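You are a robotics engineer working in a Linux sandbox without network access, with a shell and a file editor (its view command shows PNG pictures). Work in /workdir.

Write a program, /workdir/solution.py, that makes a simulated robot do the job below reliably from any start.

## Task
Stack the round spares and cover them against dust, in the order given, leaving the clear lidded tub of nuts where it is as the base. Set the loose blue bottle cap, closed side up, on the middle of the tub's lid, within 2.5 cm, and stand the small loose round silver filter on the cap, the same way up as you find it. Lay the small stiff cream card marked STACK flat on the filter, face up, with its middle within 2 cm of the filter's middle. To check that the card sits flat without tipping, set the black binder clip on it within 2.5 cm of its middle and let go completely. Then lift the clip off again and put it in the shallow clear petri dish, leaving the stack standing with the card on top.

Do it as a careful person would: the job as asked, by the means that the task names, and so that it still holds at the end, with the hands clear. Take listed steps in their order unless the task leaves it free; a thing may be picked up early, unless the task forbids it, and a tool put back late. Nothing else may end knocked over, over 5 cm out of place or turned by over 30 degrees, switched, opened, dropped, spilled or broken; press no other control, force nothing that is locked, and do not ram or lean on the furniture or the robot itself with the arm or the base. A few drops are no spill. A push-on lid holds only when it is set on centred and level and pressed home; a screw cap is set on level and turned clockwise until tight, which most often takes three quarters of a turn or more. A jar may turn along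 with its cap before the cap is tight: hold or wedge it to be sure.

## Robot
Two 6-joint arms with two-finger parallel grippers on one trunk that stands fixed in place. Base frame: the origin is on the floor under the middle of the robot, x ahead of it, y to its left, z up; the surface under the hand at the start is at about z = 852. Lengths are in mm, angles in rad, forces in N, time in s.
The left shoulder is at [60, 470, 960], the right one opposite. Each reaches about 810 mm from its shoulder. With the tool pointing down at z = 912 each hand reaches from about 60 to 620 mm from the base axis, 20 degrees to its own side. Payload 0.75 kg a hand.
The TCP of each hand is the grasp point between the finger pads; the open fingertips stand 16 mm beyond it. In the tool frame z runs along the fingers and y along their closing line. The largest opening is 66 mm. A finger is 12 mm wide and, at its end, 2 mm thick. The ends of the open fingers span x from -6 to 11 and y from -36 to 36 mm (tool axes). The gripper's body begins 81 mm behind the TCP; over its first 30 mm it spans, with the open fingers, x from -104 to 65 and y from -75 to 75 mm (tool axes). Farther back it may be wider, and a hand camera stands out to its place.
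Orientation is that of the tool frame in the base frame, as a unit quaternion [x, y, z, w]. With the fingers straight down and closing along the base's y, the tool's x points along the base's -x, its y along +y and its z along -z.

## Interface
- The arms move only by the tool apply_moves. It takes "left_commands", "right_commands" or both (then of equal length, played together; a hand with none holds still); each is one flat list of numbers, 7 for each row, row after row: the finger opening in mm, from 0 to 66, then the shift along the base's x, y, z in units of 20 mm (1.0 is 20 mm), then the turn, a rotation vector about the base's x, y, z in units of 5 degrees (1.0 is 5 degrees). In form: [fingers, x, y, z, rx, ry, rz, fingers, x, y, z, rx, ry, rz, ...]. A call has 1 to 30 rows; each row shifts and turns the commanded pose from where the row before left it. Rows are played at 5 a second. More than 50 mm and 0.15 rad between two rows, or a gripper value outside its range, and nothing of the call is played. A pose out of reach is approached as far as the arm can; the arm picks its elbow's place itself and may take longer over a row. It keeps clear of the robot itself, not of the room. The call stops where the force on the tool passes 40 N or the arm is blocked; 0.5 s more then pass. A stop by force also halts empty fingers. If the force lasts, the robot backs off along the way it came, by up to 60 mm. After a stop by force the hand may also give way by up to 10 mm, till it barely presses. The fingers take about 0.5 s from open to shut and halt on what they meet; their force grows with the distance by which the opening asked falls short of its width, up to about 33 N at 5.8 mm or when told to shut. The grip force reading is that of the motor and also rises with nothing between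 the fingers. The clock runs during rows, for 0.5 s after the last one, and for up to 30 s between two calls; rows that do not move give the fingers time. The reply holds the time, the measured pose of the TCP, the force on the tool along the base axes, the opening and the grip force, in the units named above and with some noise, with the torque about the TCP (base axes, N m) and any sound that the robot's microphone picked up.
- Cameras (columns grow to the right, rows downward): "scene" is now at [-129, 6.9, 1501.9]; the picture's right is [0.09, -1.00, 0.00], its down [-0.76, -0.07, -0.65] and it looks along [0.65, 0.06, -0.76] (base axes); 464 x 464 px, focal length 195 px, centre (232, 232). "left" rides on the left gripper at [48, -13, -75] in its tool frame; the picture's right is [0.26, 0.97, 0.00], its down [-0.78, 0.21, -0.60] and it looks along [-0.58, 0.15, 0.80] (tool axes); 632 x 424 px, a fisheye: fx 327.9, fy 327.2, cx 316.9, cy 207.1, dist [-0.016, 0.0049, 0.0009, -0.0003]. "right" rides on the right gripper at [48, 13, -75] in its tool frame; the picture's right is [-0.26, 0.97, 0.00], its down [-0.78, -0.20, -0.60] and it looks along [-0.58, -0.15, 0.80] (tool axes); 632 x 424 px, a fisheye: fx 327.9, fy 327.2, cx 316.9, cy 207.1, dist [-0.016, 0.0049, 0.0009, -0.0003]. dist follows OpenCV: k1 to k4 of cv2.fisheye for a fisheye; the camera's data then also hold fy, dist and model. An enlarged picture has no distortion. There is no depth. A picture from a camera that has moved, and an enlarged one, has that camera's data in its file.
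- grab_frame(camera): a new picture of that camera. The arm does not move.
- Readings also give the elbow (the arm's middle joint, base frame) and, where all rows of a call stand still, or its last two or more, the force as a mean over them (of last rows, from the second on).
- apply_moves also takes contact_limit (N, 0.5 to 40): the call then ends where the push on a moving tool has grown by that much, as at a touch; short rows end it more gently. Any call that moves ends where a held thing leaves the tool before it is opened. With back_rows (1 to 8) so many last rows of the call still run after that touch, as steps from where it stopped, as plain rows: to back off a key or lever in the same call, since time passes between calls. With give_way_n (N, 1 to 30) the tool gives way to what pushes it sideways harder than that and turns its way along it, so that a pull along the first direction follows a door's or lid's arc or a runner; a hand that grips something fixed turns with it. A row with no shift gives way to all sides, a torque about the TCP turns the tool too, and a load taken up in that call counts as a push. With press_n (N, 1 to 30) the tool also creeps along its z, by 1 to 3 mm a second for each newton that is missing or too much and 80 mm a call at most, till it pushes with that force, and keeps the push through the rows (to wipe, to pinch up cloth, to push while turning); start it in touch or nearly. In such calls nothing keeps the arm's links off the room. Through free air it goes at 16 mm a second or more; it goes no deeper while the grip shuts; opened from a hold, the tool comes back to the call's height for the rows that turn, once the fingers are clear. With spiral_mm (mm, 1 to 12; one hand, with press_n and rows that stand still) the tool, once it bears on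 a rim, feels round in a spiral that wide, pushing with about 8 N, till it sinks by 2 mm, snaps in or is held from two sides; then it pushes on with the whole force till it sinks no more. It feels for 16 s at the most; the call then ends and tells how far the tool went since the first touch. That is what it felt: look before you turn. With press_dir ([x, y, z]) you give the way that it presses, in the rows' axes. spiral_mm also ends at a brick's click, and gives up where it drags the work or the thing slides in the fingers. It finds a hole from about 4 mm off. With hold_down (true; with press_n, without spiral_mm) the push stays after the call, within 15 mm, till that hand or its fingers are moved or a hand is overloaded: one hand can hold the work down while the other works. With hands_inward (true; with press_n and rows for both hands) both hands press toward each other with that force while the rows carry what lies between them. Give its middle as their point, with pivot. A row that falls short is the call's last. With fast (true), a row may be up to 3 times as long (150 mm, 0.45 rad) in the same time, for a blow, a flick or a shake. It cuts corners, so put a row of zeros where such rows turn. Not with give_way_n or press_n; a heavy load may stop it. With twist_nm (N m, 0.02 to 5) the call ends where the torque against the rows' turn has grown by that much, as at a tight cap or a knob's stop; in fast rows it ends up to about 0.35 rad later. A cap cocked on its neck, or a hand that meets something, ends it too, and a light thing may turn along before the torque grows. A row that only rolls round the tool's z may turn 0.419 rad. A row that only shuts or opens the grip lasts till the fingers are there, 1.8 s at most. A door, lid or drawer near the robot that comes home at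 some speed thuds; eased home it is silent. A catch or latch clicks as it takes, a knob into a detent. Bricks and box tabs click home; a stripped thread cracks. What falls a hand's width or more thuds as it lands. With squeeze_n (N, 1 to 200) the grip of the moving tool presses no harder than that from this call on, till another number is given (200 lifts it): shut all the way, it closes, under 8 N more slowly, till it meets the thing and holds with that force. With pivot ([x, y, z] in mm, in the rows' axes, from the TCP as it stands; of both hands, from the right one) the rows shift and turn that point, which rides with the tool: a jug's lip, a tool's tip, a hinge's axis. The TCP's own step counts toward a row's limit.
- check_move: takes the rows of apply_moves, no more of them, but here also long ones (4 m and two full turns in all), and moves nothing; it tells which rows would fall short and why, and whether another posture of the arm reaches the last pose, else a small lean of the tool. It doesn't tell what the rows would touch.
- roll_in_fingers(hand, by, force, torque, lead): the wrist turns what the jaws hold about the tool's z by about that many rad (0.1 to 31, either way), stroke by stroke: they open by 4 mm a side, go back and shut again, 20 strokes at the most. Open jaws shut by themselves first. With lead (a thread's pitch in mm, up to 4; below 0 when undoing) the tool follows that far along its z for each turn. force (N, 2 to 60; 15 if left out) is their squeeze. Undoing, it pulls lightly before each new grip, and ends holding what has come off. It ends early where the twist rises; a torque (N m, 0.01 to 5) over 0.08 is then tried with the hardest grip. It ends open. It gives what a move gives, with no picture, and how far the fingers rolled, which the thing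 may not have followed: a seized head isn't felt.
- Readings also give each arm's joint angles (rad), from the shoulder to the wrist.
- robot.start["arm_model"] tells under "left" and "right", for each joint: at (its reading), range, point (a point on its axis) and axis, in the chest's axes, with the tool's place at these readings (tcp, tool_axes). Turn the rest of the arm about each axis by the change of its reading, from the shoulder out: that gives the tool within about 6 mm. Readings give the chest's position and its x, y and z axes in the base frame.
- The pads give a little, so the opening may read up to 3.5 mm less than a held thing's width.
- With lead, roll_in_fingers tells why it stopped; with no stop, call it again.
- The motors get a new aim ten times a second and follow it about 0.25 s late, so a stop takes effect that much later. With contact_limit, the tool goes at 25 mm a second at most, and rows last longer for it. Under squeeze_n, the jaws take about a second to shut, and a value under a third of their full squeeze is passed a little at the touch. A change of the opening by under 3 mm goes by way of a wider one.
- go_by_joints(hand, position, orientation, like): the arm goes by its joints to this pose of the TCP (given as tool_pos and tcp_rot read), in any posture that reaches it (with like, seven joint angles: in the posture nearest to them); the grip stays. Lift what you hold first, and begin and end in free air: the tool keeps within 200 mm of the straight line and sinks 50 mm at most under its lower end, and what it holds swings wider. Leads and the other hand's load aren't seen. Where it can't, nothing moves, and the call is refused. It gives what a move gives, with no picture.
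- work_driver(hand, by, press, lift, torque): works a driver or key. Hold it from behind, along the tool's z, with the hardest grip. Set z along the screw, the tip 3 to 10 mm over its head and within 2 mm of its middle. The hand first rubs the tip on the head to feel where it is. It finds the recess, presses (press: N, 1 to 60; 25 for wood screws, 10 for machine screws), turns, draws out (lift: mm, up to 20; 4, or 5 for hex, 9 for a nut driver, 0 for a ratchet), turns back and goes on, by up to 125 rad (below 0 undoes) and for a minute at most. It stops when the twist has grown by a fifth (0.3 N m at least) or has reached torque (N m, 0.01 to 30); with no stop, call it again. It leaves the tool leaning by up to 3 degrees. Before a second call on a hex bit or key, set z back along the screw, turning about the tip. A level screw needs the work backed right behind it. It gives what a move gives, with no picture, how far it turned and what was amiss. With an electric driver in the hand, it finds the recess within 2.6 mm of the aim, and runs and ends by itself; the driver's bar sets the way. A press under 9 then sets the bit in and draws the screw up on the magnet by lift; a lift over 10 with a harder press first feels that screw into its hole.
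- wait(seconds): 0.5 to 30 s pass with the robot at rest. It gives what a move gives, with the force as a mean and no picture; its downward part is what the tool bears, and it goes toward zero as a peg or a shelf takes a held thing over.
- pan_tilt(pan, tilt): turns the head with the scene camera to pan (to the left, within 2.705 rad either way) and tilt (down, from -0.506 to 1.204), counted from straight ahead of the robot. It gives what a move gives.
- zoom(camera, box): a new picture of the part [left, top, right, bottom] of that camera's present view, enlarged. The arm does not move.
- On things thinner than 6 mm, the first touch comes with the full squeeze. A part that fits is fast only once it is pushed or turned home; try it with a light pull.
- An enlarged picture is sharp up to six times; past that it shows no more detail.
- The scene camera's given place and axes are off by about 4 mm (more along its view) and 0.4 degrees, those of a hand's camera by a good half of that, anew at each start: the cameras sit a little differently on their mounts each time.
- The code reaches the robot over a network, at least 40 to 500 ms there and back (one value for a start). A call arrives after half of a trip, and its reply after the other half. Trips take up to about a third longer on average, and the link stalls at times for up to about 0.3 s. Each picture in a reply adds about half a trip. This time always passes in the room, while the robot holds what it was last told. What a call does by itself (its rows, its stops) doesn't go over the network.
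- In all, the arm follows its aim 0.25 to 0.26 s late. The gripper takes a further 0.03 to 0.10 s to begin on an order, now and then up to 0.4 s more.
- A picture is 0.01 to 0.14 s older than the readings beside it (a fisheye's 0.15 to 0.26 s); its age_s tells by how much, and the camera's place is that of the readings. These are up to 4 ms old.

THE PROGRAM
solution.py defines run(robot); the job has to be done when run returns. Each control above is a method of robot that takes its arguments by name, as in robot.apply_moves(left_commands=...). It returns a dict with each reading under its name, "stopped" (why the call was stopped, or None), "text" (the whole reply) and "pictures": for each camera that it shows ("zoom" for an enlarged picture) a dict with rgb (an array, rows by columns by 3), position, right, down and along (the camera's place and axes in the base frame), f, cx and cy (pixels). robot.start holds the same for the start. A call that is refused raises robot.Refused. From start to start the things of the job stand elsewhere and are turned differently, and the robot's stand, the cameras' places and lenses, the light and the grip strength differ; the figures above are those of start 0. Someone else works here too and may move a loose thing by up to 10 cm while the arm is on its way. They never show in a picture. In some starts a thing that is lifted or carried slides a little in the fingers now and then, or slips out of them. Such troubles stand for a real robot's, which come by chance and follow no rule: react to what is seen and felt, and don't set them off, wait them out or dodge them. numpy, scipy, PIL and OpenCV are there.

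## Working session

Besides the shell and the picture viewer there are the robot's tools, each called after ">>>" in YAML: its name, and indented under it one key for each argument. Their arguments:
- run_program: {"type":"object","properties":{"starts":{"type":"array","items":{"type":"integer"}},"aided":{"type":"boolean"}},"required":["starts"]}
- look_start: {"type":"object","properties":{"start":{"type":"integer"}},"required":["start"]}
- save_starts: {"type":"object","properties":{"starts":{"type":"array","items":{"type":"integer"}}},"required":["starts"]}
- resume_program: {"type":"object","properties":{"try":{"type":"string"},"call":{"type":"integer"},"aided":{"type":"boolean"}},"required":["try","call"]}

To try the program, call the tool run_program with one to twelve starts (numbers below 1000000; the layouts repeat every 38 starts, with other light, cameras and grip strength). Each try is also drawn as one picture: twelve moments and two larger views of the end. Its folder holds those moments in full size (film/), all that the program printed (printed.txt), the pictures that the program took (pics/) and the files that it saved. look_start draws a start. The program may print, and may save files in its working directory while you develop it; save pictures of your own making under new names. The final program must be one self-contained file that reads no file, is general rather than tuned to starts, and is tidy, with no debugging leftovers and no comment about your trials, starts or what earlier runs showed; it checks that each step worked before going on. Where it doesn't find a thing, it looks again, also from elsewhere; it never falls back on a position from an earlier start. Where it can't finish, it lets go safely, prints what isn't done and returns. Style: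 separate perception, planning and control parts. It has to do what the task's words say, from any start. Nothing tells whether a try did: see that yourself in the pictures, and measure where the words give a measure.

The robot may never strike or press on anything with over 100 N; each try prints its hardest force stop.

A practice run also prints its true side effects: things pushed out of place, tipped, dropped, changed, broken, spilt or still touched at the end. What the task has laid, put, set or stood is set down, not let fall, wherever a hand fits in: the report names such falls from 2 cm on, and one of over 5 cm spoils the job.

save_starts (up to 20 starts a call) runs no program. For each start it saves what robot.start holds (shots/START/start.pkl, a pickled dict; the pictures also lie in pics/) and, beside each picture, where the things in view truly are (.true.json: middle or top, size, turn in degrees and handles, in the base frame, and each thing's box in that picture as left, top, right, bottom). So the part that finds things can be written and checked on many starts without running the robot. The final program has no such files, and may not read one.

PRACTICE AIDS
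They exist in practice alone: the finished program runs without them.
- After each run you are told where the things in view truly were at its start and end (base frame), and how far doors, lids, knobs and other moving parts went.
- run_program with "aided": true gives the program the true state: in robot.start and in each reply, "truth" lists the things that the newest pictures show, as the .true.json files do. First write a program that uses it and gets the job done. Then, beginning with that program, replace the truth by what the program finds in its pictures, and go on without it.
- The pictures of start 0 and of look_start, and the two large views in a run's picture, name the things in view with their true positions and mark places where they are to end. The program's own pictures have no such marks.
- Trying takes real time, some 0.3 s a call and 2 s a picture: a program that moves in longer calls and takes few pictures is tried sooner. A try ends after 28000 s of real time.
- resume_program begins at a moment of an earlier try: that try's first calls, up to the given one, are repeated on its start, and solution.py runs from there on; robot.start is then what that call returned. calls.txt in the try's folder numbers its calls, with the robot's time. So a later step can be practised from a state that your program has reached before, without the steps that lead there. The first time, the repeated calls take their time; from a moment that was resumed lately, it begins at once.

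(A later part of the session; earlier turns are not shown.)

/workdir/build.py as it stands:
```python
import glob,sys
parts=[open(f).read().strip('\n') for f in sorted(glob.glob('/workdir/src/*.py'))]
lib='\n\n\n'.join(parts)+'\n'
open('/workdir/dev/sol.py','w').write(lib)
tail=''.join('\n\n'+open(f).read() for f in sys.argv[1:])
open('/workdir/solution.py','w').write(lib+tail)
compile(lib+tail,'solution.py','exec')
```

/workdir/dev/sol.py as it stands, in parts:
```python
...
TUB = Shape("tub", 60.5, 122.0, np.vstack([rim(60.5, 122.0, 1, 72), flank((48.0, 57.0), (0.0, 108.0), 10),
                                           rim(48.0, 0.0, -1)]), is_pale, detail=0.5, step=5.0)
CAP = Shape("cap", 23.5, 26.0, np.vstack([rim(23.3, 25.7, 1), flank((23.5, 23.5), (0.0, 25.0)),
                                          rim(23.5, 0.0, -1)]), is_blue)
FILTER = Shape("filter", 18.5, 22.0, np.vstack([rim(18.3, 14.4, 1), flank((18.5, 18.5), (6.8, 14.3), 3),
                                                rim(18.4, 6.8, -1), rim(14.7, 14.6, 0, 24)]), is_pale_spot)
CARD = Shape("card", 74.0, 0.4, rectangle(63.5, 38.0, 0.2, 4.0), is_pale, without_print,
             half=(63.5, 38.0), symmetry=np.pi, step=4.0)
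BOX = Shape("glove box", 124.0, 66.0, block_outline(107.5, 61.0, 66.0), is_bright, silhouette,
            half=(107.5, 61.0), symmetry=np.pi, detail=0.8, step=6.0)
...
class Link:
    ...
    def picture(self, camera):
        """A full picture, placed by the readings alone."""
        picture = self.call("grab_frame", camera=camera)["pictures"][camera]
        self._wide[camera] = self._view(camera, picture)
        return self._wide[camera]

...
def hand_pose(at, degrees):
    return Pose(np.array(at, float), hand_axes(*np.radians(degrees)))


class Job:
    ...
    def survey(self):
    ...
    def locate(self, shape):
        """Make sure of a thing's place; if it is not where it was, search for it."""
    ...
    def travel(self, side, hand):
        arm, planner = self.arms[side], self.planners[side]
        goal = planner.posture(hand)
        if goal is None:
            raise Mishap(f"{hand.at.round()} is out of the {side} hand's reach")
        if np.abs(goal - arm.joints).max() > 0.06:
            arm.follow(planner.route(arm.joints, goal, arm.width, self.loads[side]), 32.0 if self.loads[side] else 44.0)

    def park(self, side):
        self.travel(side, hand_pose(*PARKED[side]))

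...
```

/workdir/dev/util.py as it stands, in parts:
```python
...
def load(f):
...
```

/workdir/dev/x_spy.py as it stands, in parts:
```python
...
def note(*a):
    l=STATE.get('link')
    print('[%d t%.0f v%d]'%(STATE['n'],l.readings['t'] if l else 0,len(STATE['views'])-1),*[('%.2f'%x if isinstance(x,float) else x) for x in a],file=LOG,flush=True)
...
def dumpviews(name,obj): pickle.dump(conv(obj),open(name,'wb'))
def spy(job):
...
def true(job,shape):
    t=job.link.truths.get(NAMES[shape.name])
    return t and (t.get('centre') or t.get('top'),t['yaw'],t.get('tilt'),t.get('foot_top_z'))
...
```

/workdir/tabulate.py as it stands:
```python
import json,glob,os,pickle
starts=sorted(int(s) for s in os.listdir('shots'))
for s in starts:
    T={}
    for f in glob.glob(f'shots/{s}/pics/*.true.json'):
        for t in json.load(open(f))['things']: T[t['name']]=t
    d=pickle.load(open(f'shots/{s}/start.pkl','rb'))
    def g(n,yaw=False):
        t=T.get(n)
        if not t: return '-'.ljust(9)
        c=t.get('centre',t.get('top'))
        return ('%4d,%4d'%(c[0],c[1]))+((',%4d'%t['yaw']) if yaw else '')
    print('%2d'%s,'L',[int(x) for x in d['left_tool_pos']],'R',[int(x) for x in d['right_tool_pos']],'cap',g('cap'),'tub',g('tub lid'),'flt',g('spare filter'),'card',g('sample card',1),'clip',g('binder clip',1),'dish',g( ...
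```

View /workdir/runs/012_start21/film.png

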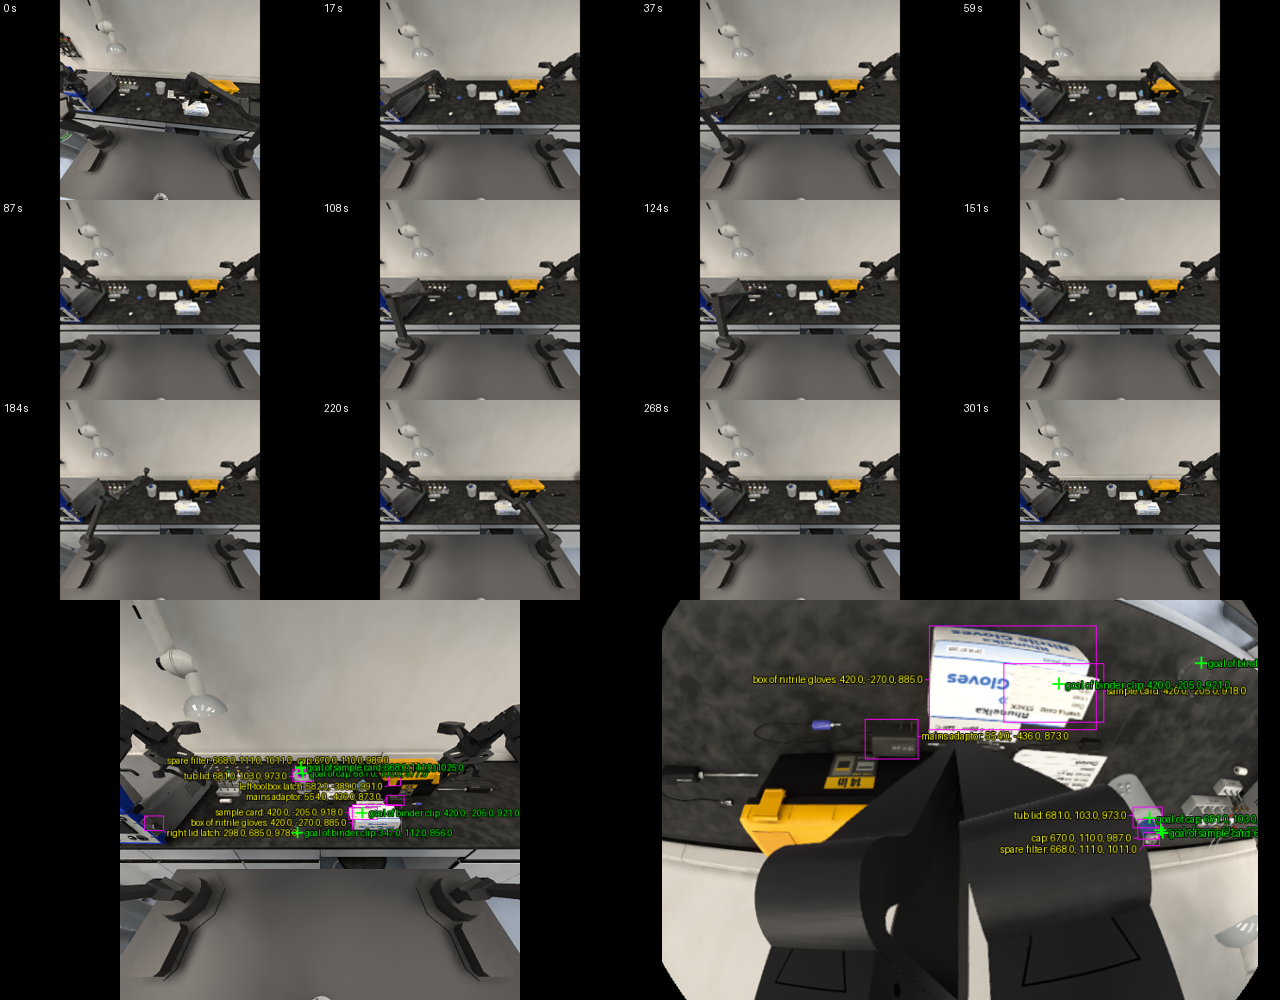

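```bash
cd /workdir && for s in 7 12; do echo "=== $s"; cat runs/012_start$s/log.txt | sed 's/np.float64//g' | cut -c1-200 | awk '/DONE filter/{exit} {print}' | grep -v "search"; done; python3 - <<'E'
import json,glob
for f in sorted(glob.glob('/workdir/shots/21/**/*scene*.true.json',recursive=True))[:1]:
    for t in json.load(open(f)): print({k:v for k,v in t.items() if k not in('box',)})
E
python3 tabulate.py
```

```text
=== 7
[52 t97 v0] locate cap 0.85 [-0.13  0.03  0.  ]
[53 t97 v1] locate tub 0.69 [-0.06 -0.03  0.  ]
[53 t97 v1] plan cap 1.19
[55 t104 v2] close cap 0.55 [1.49 0.61 0.24] 0.00
[57 t109 v2] settle 0.65
[58 t109 v3] close cap 0.45 [-0.01  0.06  0.15] 0.00
[59 t113 v3] eased [ 0.68  0.72 -0.44]
[60 t115 v3] width 45.90
[63 t120 v4] held cap 0.62 [1.56 0.5  1.34] [0.05 0.14 0.01] 45.90
[66 t128 v5] close tub 0.62 [ 2.37  1.02 -1.56] 0.00
[67 t128 v6] held cap 0.60 [-0.08  0.2   0.1 ] [-0.06  0.19  0.15] 45.90
[69 t133 v6] settle 2.33
[70 t133 v7] close tub 0.27 [ 0.47 -0.08 -0.36] 0.00
[71 t133 v8] held cap 0.68 [-0.05  0.42  0.2 ] [-0.07  0.54  0.15] 45.90
[72 t136 v8] eased [0.58 2.18 2.58]
[73 t136 v9] TRUE down ('cap', ([619.0, 86.0, 988.0], -52.0, 0, [974.0, 1001.0])) ('tub', ([614.0, 87.0, 973.0], -154.0, 0, [971.0, 975.0]))
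[77 t146 v10] TRUE parked ('cap', ([619.0, 86.0, 987.0], -52.0, 0, [974.0, 1000.0])) ('tub', ([614.0, 87.0, 973.0], -154.0, 0, [971.0, 974.0]))
[78 t146 v11] locate cap 0.82 [1.67 1.74 0.  ]
[78 t146 v11] DONE cap tub
[79 t146 v12] locate filter 0.80 [0.01 0.01 0.  ]
[80 t146 v13] locate cap 0.81 [0.06 0.03 0.  ]
[80 t146 v13] plan filter 1.96
[83 t154 v14] close filter 0.70 [0.83 0.35 0.13] 0.00
[85 t158 v14] settle 1.15
[86 t158 v15] close filter 0.65 [-0.05  0.2  -0.02] 0.00
[87 t163 v15] eased [1.38 1.05 0.77]
[88 t165 v15] width 35.60
[91 t171 v16] held filter 0.71 [ 2.86 -0.34  1.86] [-1.24 -1.02  1.01] 35.60
[94 t179 v17] close cap 0.57 [-0.78  0.83  0.5 ] 0.00
[95 t179 v18] held filter 0.61 [0.49 0.19 0.01] [-0.12  0.1   0.04] 35.60
[96 t182 v18] settle 1.09
[97 t182 v19] close cap 0.49 [-0.38  0.3   0.59] 0.00
[98 t182 v20] held filter 0.56 [-0.15 -0.19 -0.39] [ 0.02 -0.06 -0.02] 35.60
[99 t185 v20] eased [-1.57 -0.27  1.14]
[100 t185 v21] TRUE down ('filter', ([616.0, 87.0, 1012.0], 62.0, 2, [1000.0, 1023.0])) ('cap', ([617.0, 88.0, 987.0], -52.0, 0, [974.0, 1001.0]))
[104 t196 v22] TRUE parked ('filter', ([616.0, 86.0, 1011.0], 62.0, 0, [1000.0, 1022.0])) ('cap', ([617.0, 88.0, 987.0], -52.0, 0, [974.0, 1000.0]))
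[105 t196 v23] locate filter 0.69 [-2.24  0.11  0.  ]
=== 12
[43 t63 v0] locate cap 0.84 [-0.02 -0.01  0.  ]
[44 t63 v1] locate tub 0.84 [-0.13  0.03  0.  ]
[44 t63 v1] plan cap 1.44
[46 t88 v2] close cap 0.50 [-1.   -2.21  0.88] 0.00
[50 t94 v2] settle 0.82
[51 t94 v3] close cap 0.51 [-0.08  0.17 -0.45] 0.00
[52 t99 v3] eased [-2.3   3.08 -2.14]
[53 t101 v3] width 46.00
[56 t106 v4] held cap 0.56 [-2.18 -1.27 -0.55] [ 0.23 -0.58  0.38] 46.00
[59 t117 v5] close tub 0.62 [ 2.03  1.21 -1.36] 0.00
[60 t117 v6] held cap 0.60 [-1.31  0.4   0.  ] [ 0.66  0.88 -0.69] 46.00
[65 t126 v6] settle 0.32
[66 t126 v7] close tub 0.58 [ 1.58  1.34 -1.3 ] 0.00
[67 t126 v8] held cap 0.64 [-0.04 -0.06 -0.07] [-0.02 -0.05  0.01] 46.00
[68 t129 v8] eased [ 1.23 -0.96  4.54]
[69 t129 v9] TRUE down ('cap', ([547.0, 84.0, 989.0], -44.0, 3, [974.0, 1003.0])) ('tub', ([543.0, 85.0, 973.0], 173.0, 1, [970.0, 977.0]))
[73 t141 v10] TRUE parked ('cap', ([546.0, 84.0, 987.0], -44.0, 0, [974.0, 1000.0])) ('tub', ([545.0, 85.0, 973.0], 173.0, 0, [971.0, 974.0]))
[74 t141 v11] locate cap 0.73 [ 1.68 -0.65  0.  ]
[74 t141 v11] DONE cap tub
[75 t141 v12] locate filter 0.78 [ 0.05 -0.02  0.  ]
[76 t141 v13] locate cap 0.76 [ 0.06 -0.02  0.  ]
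[76 t141 v13] plan filter 1.99
[79 t148 v14] close filter 0.14 [-0.31  0.53  0.41] 0.00
[80 t148 v15] close by scene 0.25
[80 t148 v15] MISHAP the filter is not where it was
[81 t148 v16] TRUE mishap ('filter', ([312.0, 156.0, 863.0], 47.0, 0, [852.0, 874.0])) ('cap', ([546.0, 84.0, 987.0], -44.0, 0, [974.0, 1000.0]))
[83 t154 v17] locate filter 0.78 [-0.01  0.01  0.  ]
[84 t154 v18] locate cap 0.76 [-0.03 -0.01  0.  ]
[84 t154 v18] plan filter 1.99
[86 t160 v19] close filter 0.63 [ 1.85 -1.87  3.18] 0.00
[88 t164 v19] settle 0.55
[89 t164 v20] close filter 0.43 [ 0.45 -0.46 -0.08] 0.00
[90 t169 v20] eased [ 0.57 -2.35  0.79]
[91 t171 v20] width 35.60
[94 t177 v21] held filter 0.41 [ 1.09  1.27 -0.14] [-0.71  0.8   0.72] 35.60
[96 t182 v22] close cap 0.52 [-0.88  0.92  1.27] 0.00
[97 t182 v23] held filter 0.34 [ 0.19  0.15 -0.04] [ 0.02  1.22 -0.06] 35.80
[103 t192 v23] settle 1.07
[104 t192 v24] close cap 0.44 [-0.72  0.99  0.8 ] 0.00
[105 t192 v25] held filter 0.38 [ 3.24 -1.11 -0.67] [-0.38 -2.    0.34] 35.80
[106 t195 v25] eased [-0.15  0.54  1.09]
[107 t195 v26] TRUE down ('filter', ([539.0, 82.0, 1012.0], 47.0, 2, [1000.0, 1024.0])) ('cap', ([545.0, 85.0, 988.0], -44.0, 1, [974.0, 1002.0]))
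[111 t206 v27] TRUE parked ('filter', ([539.0, 82.0, 1011.0], 47.0, 0, [1000.0, 1022.0])) ('cap', ([545.0, 85.0, 987.0], -44.0, 0, [974.0, 1000.0]))
[112 t206 v28] locate filter 0.36 [-1.56 -1.99  0.  ]
 0 L [307, 176, 1128] R [277, -85, 1097] cap  600, 250 tub  581, 148 flt  495, 333 card  420,-205, -90 clip  483, -32,  76 dish  333, 158 [0.0, 1.0, 0.004, -0.001]
 1 L [195, 697, 1196] R [273, -95, 1098] cap  600, 200 tub  635,  54 flt  392, 239 card  420,-255, -90 clip  498,-122,-145 dish  402,  94 [0.0, 1.0, -0.002, 0.0]
 2 L [315, 160, 1098] R [280, -73, 1097] cap  600, 250 tub  435,  42 flt  424, 308 card  420,-205, -90 clip  481, -87,  51 dish  454, 217 [0.0, 1.0, 0.004, -0.004]
 3 L [195, 697, 1198] R [275, -91, 1097] cap  600, 200 tub  559,  75 flt  415, 253 card  420,-255, -90 clip  424,-162,  40 dish  404,  91 [0.0, 1.0, -0.002, -0.001]
 4 L [212, 689, 1091] R [287, -41, 1097] cap  650, 300 tub  647, 178 flt  470, 424 card  470,-155, -90 clip  544,  -8,-136 dish  400, 214 [0.0, 1.0, -0.011, -0.008]
 5 L [169, 712, 1198] R [266, -114, 1098] cap  550, 250 tub  540, 127 flt  478, 366 card  370,-205, -90 clip  381,-114, -11 dish  354,  71 [0.002, 1.0, 0.002, 0.0]
 6 L [263, 641, 1196] R [263, -120, 1098] cap  650, 200 tub  657,  83 flt  392, 195 card  470,-255, -90 clip  545,-152, 172 dish  495,   4 [-0.001, 1.0, 0.0, -0.001]
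 7 L [290, 598, 1227] R [265, -115, 1098] cap  650, 200 tub  620,  85 flt  504, 265 card  470,-255, -90 clip -         dish  402,  49 [0.135, 0.991, -0.015, 0.013]
 8 L [253, 652, 1219] R [271, -101, 1098] cap  600, 200 tub  564,  61 flt  490, 284 card  420,-255, -90 clip  477,-159, 172 dish  378, 144 [0.001, 1.0, 0.0, 0.002]
 9 L [254, 654, 1093] R [264, -118, 1098] cap  650, 250 tub  577,  87 flt  576, 215 card  470,-205, -90 clip  458,-117, 174 dish  408,  24 [0.0, 1.0, -0.01, -0.01]
10 L [182, 709, 1193] R [266, -113, 1098] cap  550, 250 tub  617,  95 flt  457, 140 card  370,-205, -90 clip  389,-108, -60 dish  274, 181 [-0.001, 1.0, -0.01, -0.006]
11 L [333, 253, 1098] R [286, -46, 1097] cap  650, 300 tub  664, 173 flt  557, 365 card  470,-155, -90 clip  553, -28,  41 dish  483, 157 [0.001, 1.0, 0.003, -0.004]
12 L [274, 95, 1098] R [298, -190, 1145] cap  550, 200 tub  547,  85 flt  312, 156 card  370,-255, -90 clip  460,-121, 163 dish  352,  -9 [0.001, 1.0, 0.005, -0.003]
13 L [315, 162, 1098] R [282, -69, 1097] cap  550, 250 tub  622,  99 flt  453, 388 card  370,-205, -90 clip  420, -95, 139 dish  412,  -5 [0.0, 1.0, 0.004, -0.003]
14 L [167, 713, 1199] R [268, -110, 1098] cap  550, 250 tub  587, 134 flt  316, 267 card  370,-205, -90 clip  447, -56, 148 dish  339, 142 [0.0, 1.0, 0.001, 0.002]
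16 L [183, 705, 1196] R [277, -84, 1097] cap  550, 250 tub  628,  76 flt  437, 292 card  370,-205, -90 clip  469,-149,-123 dish  376,  71 [-0.001, 1.0, 0.002, -0.001]
17 L [213, 686, 1193] R [315, -161, 1098] cap  600, 200 tub  542,  68 flt  342, 177 card  420,-255, -90 clip  423,-174,  42 dish  466, -63 [-0.001, 1.0, -0.002, -0.003]
18 L [192, 699, 1200] R [262, -123, 1125] cap  600, 200 tub  555,  73 flt  438, 281 card  420,-255, -90 clip  448, -89,  -6 dish  319,  39 [-0.001, 1.0, -0.001, -0.002]
19 L [303, 183, 1126] R [274, -94, 1097] cap  600, 250 tub  677, 127 flt  531, 305 card  420,-205, -90 clip  476, -68, -23 dish  447, 173 [0.001, 1.0, 0.004, -0.003]
20 L [178, 706, 1193] R [280, -71, 1097] cap  550, 250 tub  509, 110 flt  313, 334 card  370,-205, -90 clip  419,-109, 106 dish  319, -18 [0.001, 1.0, -0.004, -0.002]
21 L [262, 625, 1137] R [272, -99, 1098] cap  600, 250 tub  681, 103 flt  372, 292 card  420,-205, -90 clip  633,-256,-153 dish  347, 112 [0.088, 0.996, -0.008, 0.023]
23 L [307, 176, 1099] R [272, -98, 1098] cap  550, 250 tub  538,  97 flt  375, 244 card  370,-205, -90 clip  366,-120,  60 dish  332,  28 [0.001, 1.0, 0.004, -0.003]
25 L [307, 177, 1123] R [264, -118, 1098] cap  600, 250 tub  478, 150 flt  512, 255 card  420,-205, -90 clip  553,-185, 173 dish  425,  16 [0.001, 1.0, 0.004, -0.003]
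26 L [258, 628, 1123] R [280, -75, 1097] cap  600, 250 tub  667, 120 flt  445, 288 card  420,-205, -90 clip  490, -99,-108 dish  411, 152 [0.095, 0.995, 0.015, 0.035]
27 L [248, 657, 1128] R [269, -107, 1098] cap  600, 250 tub  661,  86 flt  487, 218 card  420,-205, -90 clip  507, -60, -82 dish  486,  39 [0.003, 1.0, 0.003, 0.001]
28 L [307, 175, 1122] R [263, -122, 1097] cap  550, 250 tub  600,  92 flt  475, 211 card  370,-205, -90 clip  439, -58,-113 dish  415, 111 [0.001, 1.0, 0.003, -0.003]
29 L [254, 651, 1230] R [314, -162, 1123] cap  600, 250 tub  575,  80 flt  520, 207 card  420,-205, -90 clip  481,-116, -65 dish  430,   3 [0.001, 1.0, 0.001, 0.002]
30 L [308, 175, 1122] R [277, -85, 1098] cap  600, 250 tub  551, 128 flt  486, 341 card  420,-205, -90 clip  428,-121, -36 dish  315, 214 [0.0, 1.0, 0.005, -0.003]
31 L [336, 249, 1098] R [287, -40, 1097] cap  600, 300 tub  581, 132 flt  520, 400 card  420,-155, -90 clip  535,-129,  99 dish  358, 168 [0.0, 1.0, 0.004, -0.003]
33 L [231, 676, 1131] R [281, -70, 1097] cap  650, 300 tub  661, 153 flt  388, 259 card  470,-155, -90 clip  499, -21, 129 dish  378,  83 [0.0, 1.0, -0.011, -0.009]
34 L [341, 243, 1099] R [282, -67, 1097] cap  600, 300 tub  642, 197 flt  370, 334 card  420,-155, -90 clip  426, -52, 159 dish  484,  87 [0.0, 1.0, 0.003, -0.002]
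35 L [282, 66, 1097] R [301, -185, 1121] cap  550, 200 tub  578,  91 flt  431, 178 card  370,-255, -90 clip  421,-141,  95 dish  323, -45 [0.0, 1.0, 0.006, -0.003]
37 L [185, 704, 1197] R [275, -92, 1127] cap  550, 200 tub  491,  71 flt  363, 318 card  370,-255, -90 clip  392,-142,-111 dish  346, 151 [-0.002, 1.0, 0.001, 0.001]
38 L [229, 674, 1199] R [284, -58, 1097] cap  600, 250 tub  581, 148 flt  495, 333 card  420,-205, -90 clip  483, -32,  76 dish  333, 158 [0.001, 1.0, 0.001, 0.002]
53 L [260, 621, 1142] R [271, -102, 1119] cap  600, 250 tub  688,  87 flt  495, 336 card  420,-205, -90 clip  515,-134, 162 dish  361,  56 [0.068, 0.997, -0.018, 0.01]Traceback (most recent call last):
  File "<stdin>", line 3, in <module>
AttributeError: 'str' object has no attribute 'items'
```

```bash
cd /workdir && cat > dev/x5.py <<'E'
EXTRA=[((330,120,1090),(-55,65,90)),((350,0,1060),(-65,72,90)),((370,-90,1040),(-70,72,90)),((380,-120,1030),(-80,70,90)),
       ((450,230,1090),(-35,72,90)),((500,170,1095),(-35,85,90)),((440,130,1090),(-45,85,90)),
       ((560,150,1085),(-33,50,0)),((450,30,1000),(-50,47,0)),((380,150,960),(-45,45,0)),((440,280,960),(-25,40,0)),((330,200,960),(-45,10,0))]
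def run(robot):
    job=Job(robot); spy(job); link=job.link
    raw=[]; pic=link.picture
    def p(c):
        v=pic(c); raw.append(v); return v
    link.picture=p
    try:
        job.survey()
        for shape in (TUB, CAP, FILTER, CARD, BOX): job.locate(shape)
        n=len(raw)
        for pose in EXTRA:
            try:
                job.travel('left',hand_pose(*pose)); link.picture('left'); note(pose,job.arms['left'].joints)
            except Trouble as t: note(pose,t)
        job.park('left')
    except Trouble as t: print(t)
    dumpviews('cal.pkl',{'raw':raw,'n':n,'survey':job.views,'errors':job.calibration.errors,'mounts':job.calibration.mounts,'truth':link.truths})
E
python3 build.py dev/x_spy.py dev/x5.py; python3 - <<'E'
import json,glob
for f in sorted(glob.glob('/workdir/shots/21/**/*scene*.true.json',recursive=True))[:1]:
    d=json.load(open(f)); print(type(d), list(d)[:5])
    for t in (d if isinstance(d,list) else d.get('things') or list(d.values())[0]): print({k:v for k,v in t.items() if k not in('box',)})
E
```

```text
<class 'dict'> ['time_s', 'things']
{'name': 'cap', 'centre': [600.0, 250.0, 865.0], 'size': [47.0, 47.0, 26.0], 'yaw': -90.0, 'tilt': 0, 'foot_top_z': [852.0, 878.0]}
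{'name': 'tub lid', 'centre': [681.0, 103.0, 973.0], 'size': [121.0, 121.0, 4.0], 'yaw': 89.0, 'tilt': 0, 'foot_top_z': [971.0, 974.0]}
{'name': 'spare filter', 'centre': [372.0, 292.0, 863.0], 'size': [37.0, 37.0, 22.0], 'yaw': 91.0, 'tilt': 0, 'foot_top_z': [852.0, 874.0]}
{'name': 'sample card', 'centre': [420.0, -205.0, 918.0], 'size': [127.0, 76.0, 0.0], 'yaw': -90.0, 'tilt': 0, 'foot_top_z': [918.0, 918.0]}
{'name': 'binder clip', 'centre': [633.0, -256.0, 858.0], 'size': [26.0, 41.0, 13.0], 'yaw': -153.0, 'tilt': 0, 'foot_top_z': [852.0, 864.0]}
{'name': 'weighing dish', 'top': [347.0, 112.0, 856.0], 'size': [61.0, 61.0], 'yaw': 88.0}
{'name': 'pump button', 'centre': [274.0, 747.0, 1042.0], 'moves': 'slides', 'axis': [1.0, -0.02, 0.0], 'now': -0.0, 'shut_open': [0.0, 2.0]}
{'name': 'right lid latch', 'centre': [298.0, 685.0, 978.0], 'handles': [[296.0, 675.0, 972.0]], 'moves': 'turns', 'axis': [0.02, 1.0, 0.0], 'pivot': [296.0, 691.0, 972.0], 'now': 90.0, 'shut_open': [0.0, 90.0]}
{'name': 'read key', 'centre': [293.0, 805.0, 1128.0], 'moves': 'slides', 'axis': [1.0, -0.02, -0.06], 'now': -0.0, 'shut_open': [0.0, 2.0]}
{'name': 'span key', 'centre': [294.0, 842.0, 1128.0], 'moves': 'slides', 'axis': [1.0, -0.02, -0.06], 'now': -0.0, 'shut_open': [0.0, 2.0]}
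{'name': 'printer flap', 'centre': [273.0, 795.0, 985.0], 'handles': [[271.0, 795.0, 1015.0]], 'moves': 'turns', 'axis': [-0.02, -1.0, 0.0], 'pivot': [275.0, 934.0, 955.0], 'now': -0.0, 'shut_open': [0.0, 80.0]}
{'name': 'print button', 'centre': [275.0, 842.0, 1042.0], 'moves': 'slides', 'axis': [1.0, -0.02, 0.0], 'now': -0.0, 'shut_open': [0.0, 2.0]}
{'name': 'zero key', 'centre': [294.0, 879.0, 1128.0], 'moves': 'slides', 'axis': [1.0, -0.02, -0.06], 'now': -0.0, 'shut_open': [0.0, 2.0]}
{'name': 'power button', 'centre': [275.0, 813.0, 914.0], 'moves': 'slides', 'axis': [1.0, -0.02, 0.0], 'now': -0.0, 'shut_open': [0.0, 2.0]}
{'name': 'box of nitrile gloves', 'centre': [420.0, -270.0, 885.0], 'size': [215.0, 122.0, 66.0], 'yaw': -90.0, 'tilt': 0, 'foot_top_z': [852.0, 918.0]}
{'name': 'analyser lid', 'centre': [330.0, 932.0, 1181.0], 'handles': [[300.0, 933.0, 1281.0]], 'moves': 'turns', 'axis': [0.02, 1.0, 0.0], 'pivot': [276.0, 933.0, 1078.0], 'now': 183.5, 'shut_open': [0.0, 184.0]}
```

>>> run_program:
  starts: [1,12,53,9]
  aided: true

```text
start 1: the program ran to its end; ended at 131 s after 62 calls; force stops 0; side effects: none; picture: runs/013_start1/film.png
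truly, at the start (base frame, mm): cap middle [600.0, 200.0, 865.0], turned -90.0 degrees; tub lid middle [635.0, 54.0, 973.0], turned 50.0 degrees; spare filter middle [392.0, 239.0, 863.0], turned -124.0 degrees; sample card middle [420.0, -255.0, 918.0], turned -90.0 degrees; binder clip middle [498.0, -122.0, 858.0], turned -145.0 degrees; weighing dish top [402.0, 94.0, 856.0], turned 49.0 degrees; read key middle [293.0, 755.0, 1128.0], slid to -0.0 (shut 0.0, open 2.0); span key middle [294.0, 792.0, 1128.0], slid to -0.0 (shut 0.0, open 2.0); pump button middle [274.0, 697.0, 1042.0], slid to -0.0 (shut 0.0, open 2.0); print button middle [275.0, 792.0, 1042.0], slid to -0.0 (shut 0.0, open 2.0); ignite key middle [295.0, 867.0, 1128.0], slid to -0.0 (shut 0.0, open 2.0); analyser lid middle [330.0, 882.0, 1181.0], turned to 183.5 degrees (shut 0.0, open 184.0); printer flap middle [273.0, 745.0, 985.0], turned to 0.0 degrees (shut 0.0, open 80.0); right lid latch middle [298.0, 635.0, 978.0], turned to 90.0 degrees (shut 0.0, open 90.0); power button middle [275.0, 763.0, 914.0], slid to -0.0 (shut 0.0, open 2.0); clip jaw middle [498.0, -123.0, 864.0], turned to -0.0 degrees (shut 0.0, open 35.0)
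truly, at the end (base frame, mm): cap middle [600.0, 200.0, 865.0], turned -90.0 degrees; tub lid middle [635.0, 54.0, 973.0], turned 50.0 degrees; spare filter middle [392.0, 239.0, 863.0], turned -124.0 degrees; sample card middle [420.0, -255.0, 918.0], turned -90.0 degrees; binder clip middle [498.0, -122.0, 858.0], turned -145.0 degrees; weighing dish top [402.0, 94.0, 856.0], turned 49.0 degrees; right lid latch middle [298.0, 635.0, 978.0], turned to 90.0 degrees (shut 0.0, open 90.0); box of nitrile gloves middle [420.0, -320.0, 885.0], turned -90.0 degrees; left toolbox latch middle [582.0, -439.0, 991.0], turned to -0.0 degrees (shut 0.0, open 100.0); printer flap middle [273.0, 745.0, 985.0], turned to 0.0 degrees (shut 0.0, open 80.0)
truly, parts that move: read key slides from 0 (shut) to 2 (open) mm: -0 at the start, -0 to -0 on the way, -0 at the end; span key slides from 0 (shut) to 2 (open) mm: -0 at the start, -0 to -0 on the way, -0 at the end; pump button slides from 0 (shut) to 2 (open) mm: -0 at the start, -0 to -0 on the way, -0 at the end; print button slides from 0 (shut) to 2 (open) mm: -0 at the start, -0 to -0 on the way, -0 at the end; ignite key slides from 0 (shut) to 2 (open) mm: -0 at the start, -0 to -0 on the way, -0 at the end; analyser lid turns from 0 (shut) to 184 (open) degrees: 183.5 at the start, 183.5 to 183.5 on the way, 183.5 at the end; printer flap turns from 0 (shut) to 80 (open) degrees: 0 at the start, 0 to 0 on the way, 0 at the end; right lid latch turns from 0 (shut) to 90 (open) degrees: 90 at the start, 90 to 90 on the way, 90 at the end

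start 12: the program ran to its end; ended at 110 s after 59 calls; force stops 0; side effects: none; picture: runs/013_start12/film.png
truly, at the start (base frame, mm): cap middle [550.0, 200.0, 865.0], turned -90.0 degrees; tub lid middle [547.0, 85.0, 973.0], turned 174.0 degrees; spare filter middle [312.0, 156.0, 863.0], turned 47.0 degrees; sample card middle [370.0, -255.0, 918.0], turned -90.0 degrees; binder clip middle [460.0, -121.0, 858.0], turned 163.0 degrees; weighing dish top [352.0, -9.0, 856.0], turned 51.0 degrees; petri dish middle [352.0, -9.0, 859.0], turned 51.0 degrees; box of nitrile gloves middle [370.0, -320.0, 885.0], turned -90.0 degrees; tub of tube nuts middle [547.0, 85.0, 911.0], turned 174.0 degrees; clip jaw middle [459.0, -122.0, 864.0], turned to -0.0 degrees (shut 0.0, open 35.0); tube nut middle [528.0, 87.0, 862.0], turned 174.0 degrees; tube nut middle [539.0, 68.0, 862.0], turned -163.0 degrees; mains connector middle [504.0, -111.0, 860.0], turned 0.0 degrees; tube nut middle [564.0, 94.0, 862.0], turned -117.0 degrees; left toolbox latch middle [532.0, -439.0, 991.0], turned to -0.0 degrees (shut 0.0, open 100.0); result slip middle [497.0, -340.0, 852.0], its own corners [[472.0, -260.0, 852.0], [472.0, -420.0, 852.0], [522.0, -420.0, 853.0], [522.0, -260.0, 852.0]], 100% lying open
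truly, at the end (base frame, mm): cap middle [550.0, 200.0, 865.0], turned -90.0 degrees; tub lid middle [547.0, 85.0, 973.0], turned 174.0 degrees; spare filter middle [312.0, 156.0, 863.0], turned 47.0 degrees; sample card middle [370.0, -255.0, 918.0], turned -90.0 degrees; binder clip middle [460.0, -121.0, 858.0], turned 163.0 degrees; weighing dish top [352.0, -9.0, 856.0], turned 51.0 degrees; left toolbox latch middle [532.0, -439.0, 991.0], turned to -0.0 degrees (shut 0.0, open 100.0); box of nitrile gloves middle [370.0, -320.0, 885.0], turned -90.0 degrees; right lid latch middle [248.0, 635.0, 978.0], turned to 90.0 degrees (shut 0.0, open 90.0); result slip middle [497.0, -340.0, 852.0], its own corners [[472.0, -260.0, 852.0], [472.0, -420.0, 852.0], [522.0, -420.0, 853.0], [522.0, -260.0, 852.0]], 100% lying open; mains adaptor middle [504.0, -486.0, 873.0], turned -90.0 degrees; toolbox lid middle [629.0, -560.0, 1020.0], turned to -0.0 degrees (shut 0.0, open 105.0); printer roll middle [512.0, 500.0, 864.0], turned -90.0 degrees; pen middle [537.0, -350.0, 857.0], turned -90.0 degrees
truly, parts that move: clip jaw turns from 0 (shut) to 35 (open) degrees: -0 at the start, -0 to -0 on the way, -0 at the end; left toolbox latch turns from 0 (shut) to 100 (open) degrees: -0 at the start, -0 to -0 on the way, -0 at the end; right lid latch turns from 0 (shut) to 90 (open) degrees: 90 at the start, 90 to 90 on the way, 90 at the end; toolbox lid turns from 0 (shut) to 105 (open) degrees: -0 at the start, -0 to -0 on the way, -0 at the end; printer flap turns from 0 (shut) to 80 (open) degrees: 0 at the start, 0 to 0 on the way, 0 at the end; toolbox handle turns from 0 (shut) to 95 (open) degrees: -0 at the start, -0 to -0 on the way, -0 at the end; tool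 drawer slides from 0 (shut) to 360 (open) mm: 0 at the start, 0 to 0 on the way, 0 at the end

start 53: the program ran to its end; ended at 130 s after 60 calls; force stops 0; side effects: none; picture: runs/013_start53/film.png
truly, at the start (base frame, mm): cap middle [600.0, 250.0, 865.0], turned -90.0 degrees; tub lid middle [688.0, 87.0, 973.0], turned 66.0 degrees; spare filter middle [495.0, 336.0, 863.0], turned -67.0 degrees; sample card middle [420.0, -205.0, 918.0], turned -90.0 degrees; binder clip middle [515.0, -134.0, 858.0], turned 162.0 degrees; weighing dish top [361.0, 56.0, 856.0], turned 3.0 degrees; pump button middle [273.0, 748.0, 1042.0], slid to -0.0 (shut 0.0, open 2.0); right lid latch middle [297.0, 685.0, 978.0], turned to 90.0 degrees (shut 0.0, open 90.0); span key middle [293.0, 843.0, 1128.0], slid to -0.0 (shut 0.0, open 2.0); printer flap middle [272.0, 796.0, 985.0], turned to -0.0 degrees (shut 0.0, open 80.0); print button middle [275.0, 843.0, 1042.0], slid to -0.0 (shut 0.0, open 2.0); zero key middle [294.0, 880.0, 1128.0], slid to -0.0 (shut 0.0, open 2.0); ignite key middle [295.0, 917.0, 1128.0], slid to -0.0 (shut 0.0, open 2.0); power button middle [275.0, 814.0, 914.0], slid to -0.0 (shut 0.0, open 2.0); petri dish middle [361.0, 56.0, 859.0], turned 3.0 degrees; analyser lid middle [330.0, 932.0, 1181.0], turned to 183.5 degrees (shut 0.0, open 184.0)
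truly, at the end (base frame, mm): cap middle [600.0, 250.0, 865.0], turned -90.0 degrees; tub lid middle [688.0, 87.0, 973.0], turned 66.0 degrees; spare filter middle [495.0, 336.0, 863.0], turned -67.0 degrees; sample card middle [420.0, -205.0, 918.0], turned -90.0 degrees; binder clip middle [515.0, -134.0, 858.0], turned 162.0 degrees; weighing dish top [361.0, 56.0, 856.0], turned 3.0 degrees; left toolbox latch middle [582.0, -389.0, 991.0], turned to -0.0 degrees (shut 0.0, open 100.0); box of nitrile gloves middle [420.0, -270.0, 885.0], turned -90.0 degrees; right lid latch middle [297.0, 685.0, 978.0], turned to 90.0 degrees (shut 0.0, open 90.0)
truly, parts that move: pump button slides from 0 (shut) to 2 (open) mm: -0 at the start, -0 to -0 on the way, -0 at the end; right lid latch turns from 0 (shut) to 90 (open) degrees: 90 at the start, 90 to 90 on the way, 90 at the end; span key slides from 0 (shut) to 2 (open) mm: -0 at the start, -0 to -0 on the way, -0 at the end; printer flap turns from 0 (shut) to 80 (open) degrees: -0 at the start, -0 to -0 on the way, -0 at the end; print button slides from 0 (shut) to 2 (open) mm: -0 at the start, -0 to -0 on the way, -0 at the end; zero key slides from 0 (shut) to 2 (open) mm: -0 at the start, -0 to -0 on the way, -0 at the end; ignite key slides from 0 (shut) to 2 (open) mm: -0 at the start, -0 to -0 on the way, -0 at the end; power button slides from 0 (shut) to 2 (open) mm: -0 at the start, -0 to -0 on the way, -0 at the end

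start 9: the program ran to its end; ended at 130 s after 62 calls; force stops 0; side effects: none; picture: runs/013_start9/film.png
truly, at the start (base frame, mm): cap middle [650.0, 250.0, 865.0], turned -90.0 degrees; tub lid middle [577.0, 87.0, 973.0], turned 88.0 degrees; spare filter middle [576.0, 215.0, 863.0], turned -92.0 degrees; sample card middle [470.0, -205.0, 918.0], turned -90.0 degrees; binder clip middle [458.0, -117.0, 858.0], turned 174.0 degrees; weighing dish top [408.0, 24.0, 856.0], turned 45.0 degrees; pump button middle [324.0, 747.0, 1042.0], slid to -0.0 (shut 0.0, open 2.0); right lid latch middle [348.0, 685.0, 978.0], turned to 90.0 degrees (shut 0.0, open 90.0); printer flap middle [323.0, 795.0, 985.0], turned to 0.0 degrees (shut 0.0, open 80.0); clip jaw middle [458.0, -117.0, 864.0], turned to -0.0 degrees (shut 0.0, open 35.0); petri dish middle [408.0, 24.0, 859.0], turned 45.0 degrees; analyser lid middle [380.0, 932.0, 1181.0], turned to 183.5 degrees (shut 0.0, open 184.0); box of nitrile gloves middle [470.0, -270.0, 885.0], turned -90.0 degrees; dust cap middle [321.0, 946.0, 916.0], turned -91.0 degrees; right fuse cap middle [323.0, 984.0, 915.0], turned -91.0 degrees; left fuse cap middle [324.0, 1013.0, 915.0], turned -91.0 degrees
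truly, at the end (base frame, mm): cap middle [650.0, 250.0, 865.0], turned -90.0 degrees; tub lid middle [577.0, 87.0, 973.0], turned 88.0 degrees; spare filter middle [576.0, 215.0, 863.0], turned -92.0 degrees; sample card middle [470.0, -205.0, 918.0], turned -90.0 degrees; binder clip middle [458.0, -117.0, 858.0], turned 174.0 degrees; weighing dish top [408.0, 24.0, 856.0], turned 45.0 degrees; right lid latch middle [348.0, 685.0, 978.0], turned to 90.0 degrees (shut 0.0, open 90.0); box of nitrile gloves middle [470.0, -270.0, 885.0], turned -90.0 degrees; left toolbox latch middle [632.0, -389.0, 991.0], turned to -0.0 degrees (shut 0.0, open 100.0)
truly, parts that move: pump button slides from 0 (shut) to 2 (open) mm: -0 at the start, -0 to -0 on the way, -0 at the end; right lid latch turns from 0 (shut) to 90 (open) degrees: 90 at the start, 90 to 90 on the way, 90 at the end; printer flap turns from 0 (shut) to 80 (open) degrees: 0 at the start, 0 to 0 on the way, 0 at the end; clip jaw turns from 0 (shut) to 35 (open) degrees: -0 at the start, -0 to -0 on the way, -0 at the end; analyser lid turns from 0 (shut) to 184 (open) degrees: 183.5 at the start, 183.5 to 183.5 on the way, 183.5 at the end; left toolbox latch turns from 0 (shut) to 100 (open) degrees: -0 at the start, -0 to -0 on the way, -0 at the end; tool drawer slides from 0 (shut) to 360 (open) mm: 0 at the start, 0 to 0 on the way, 0 at the end
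```

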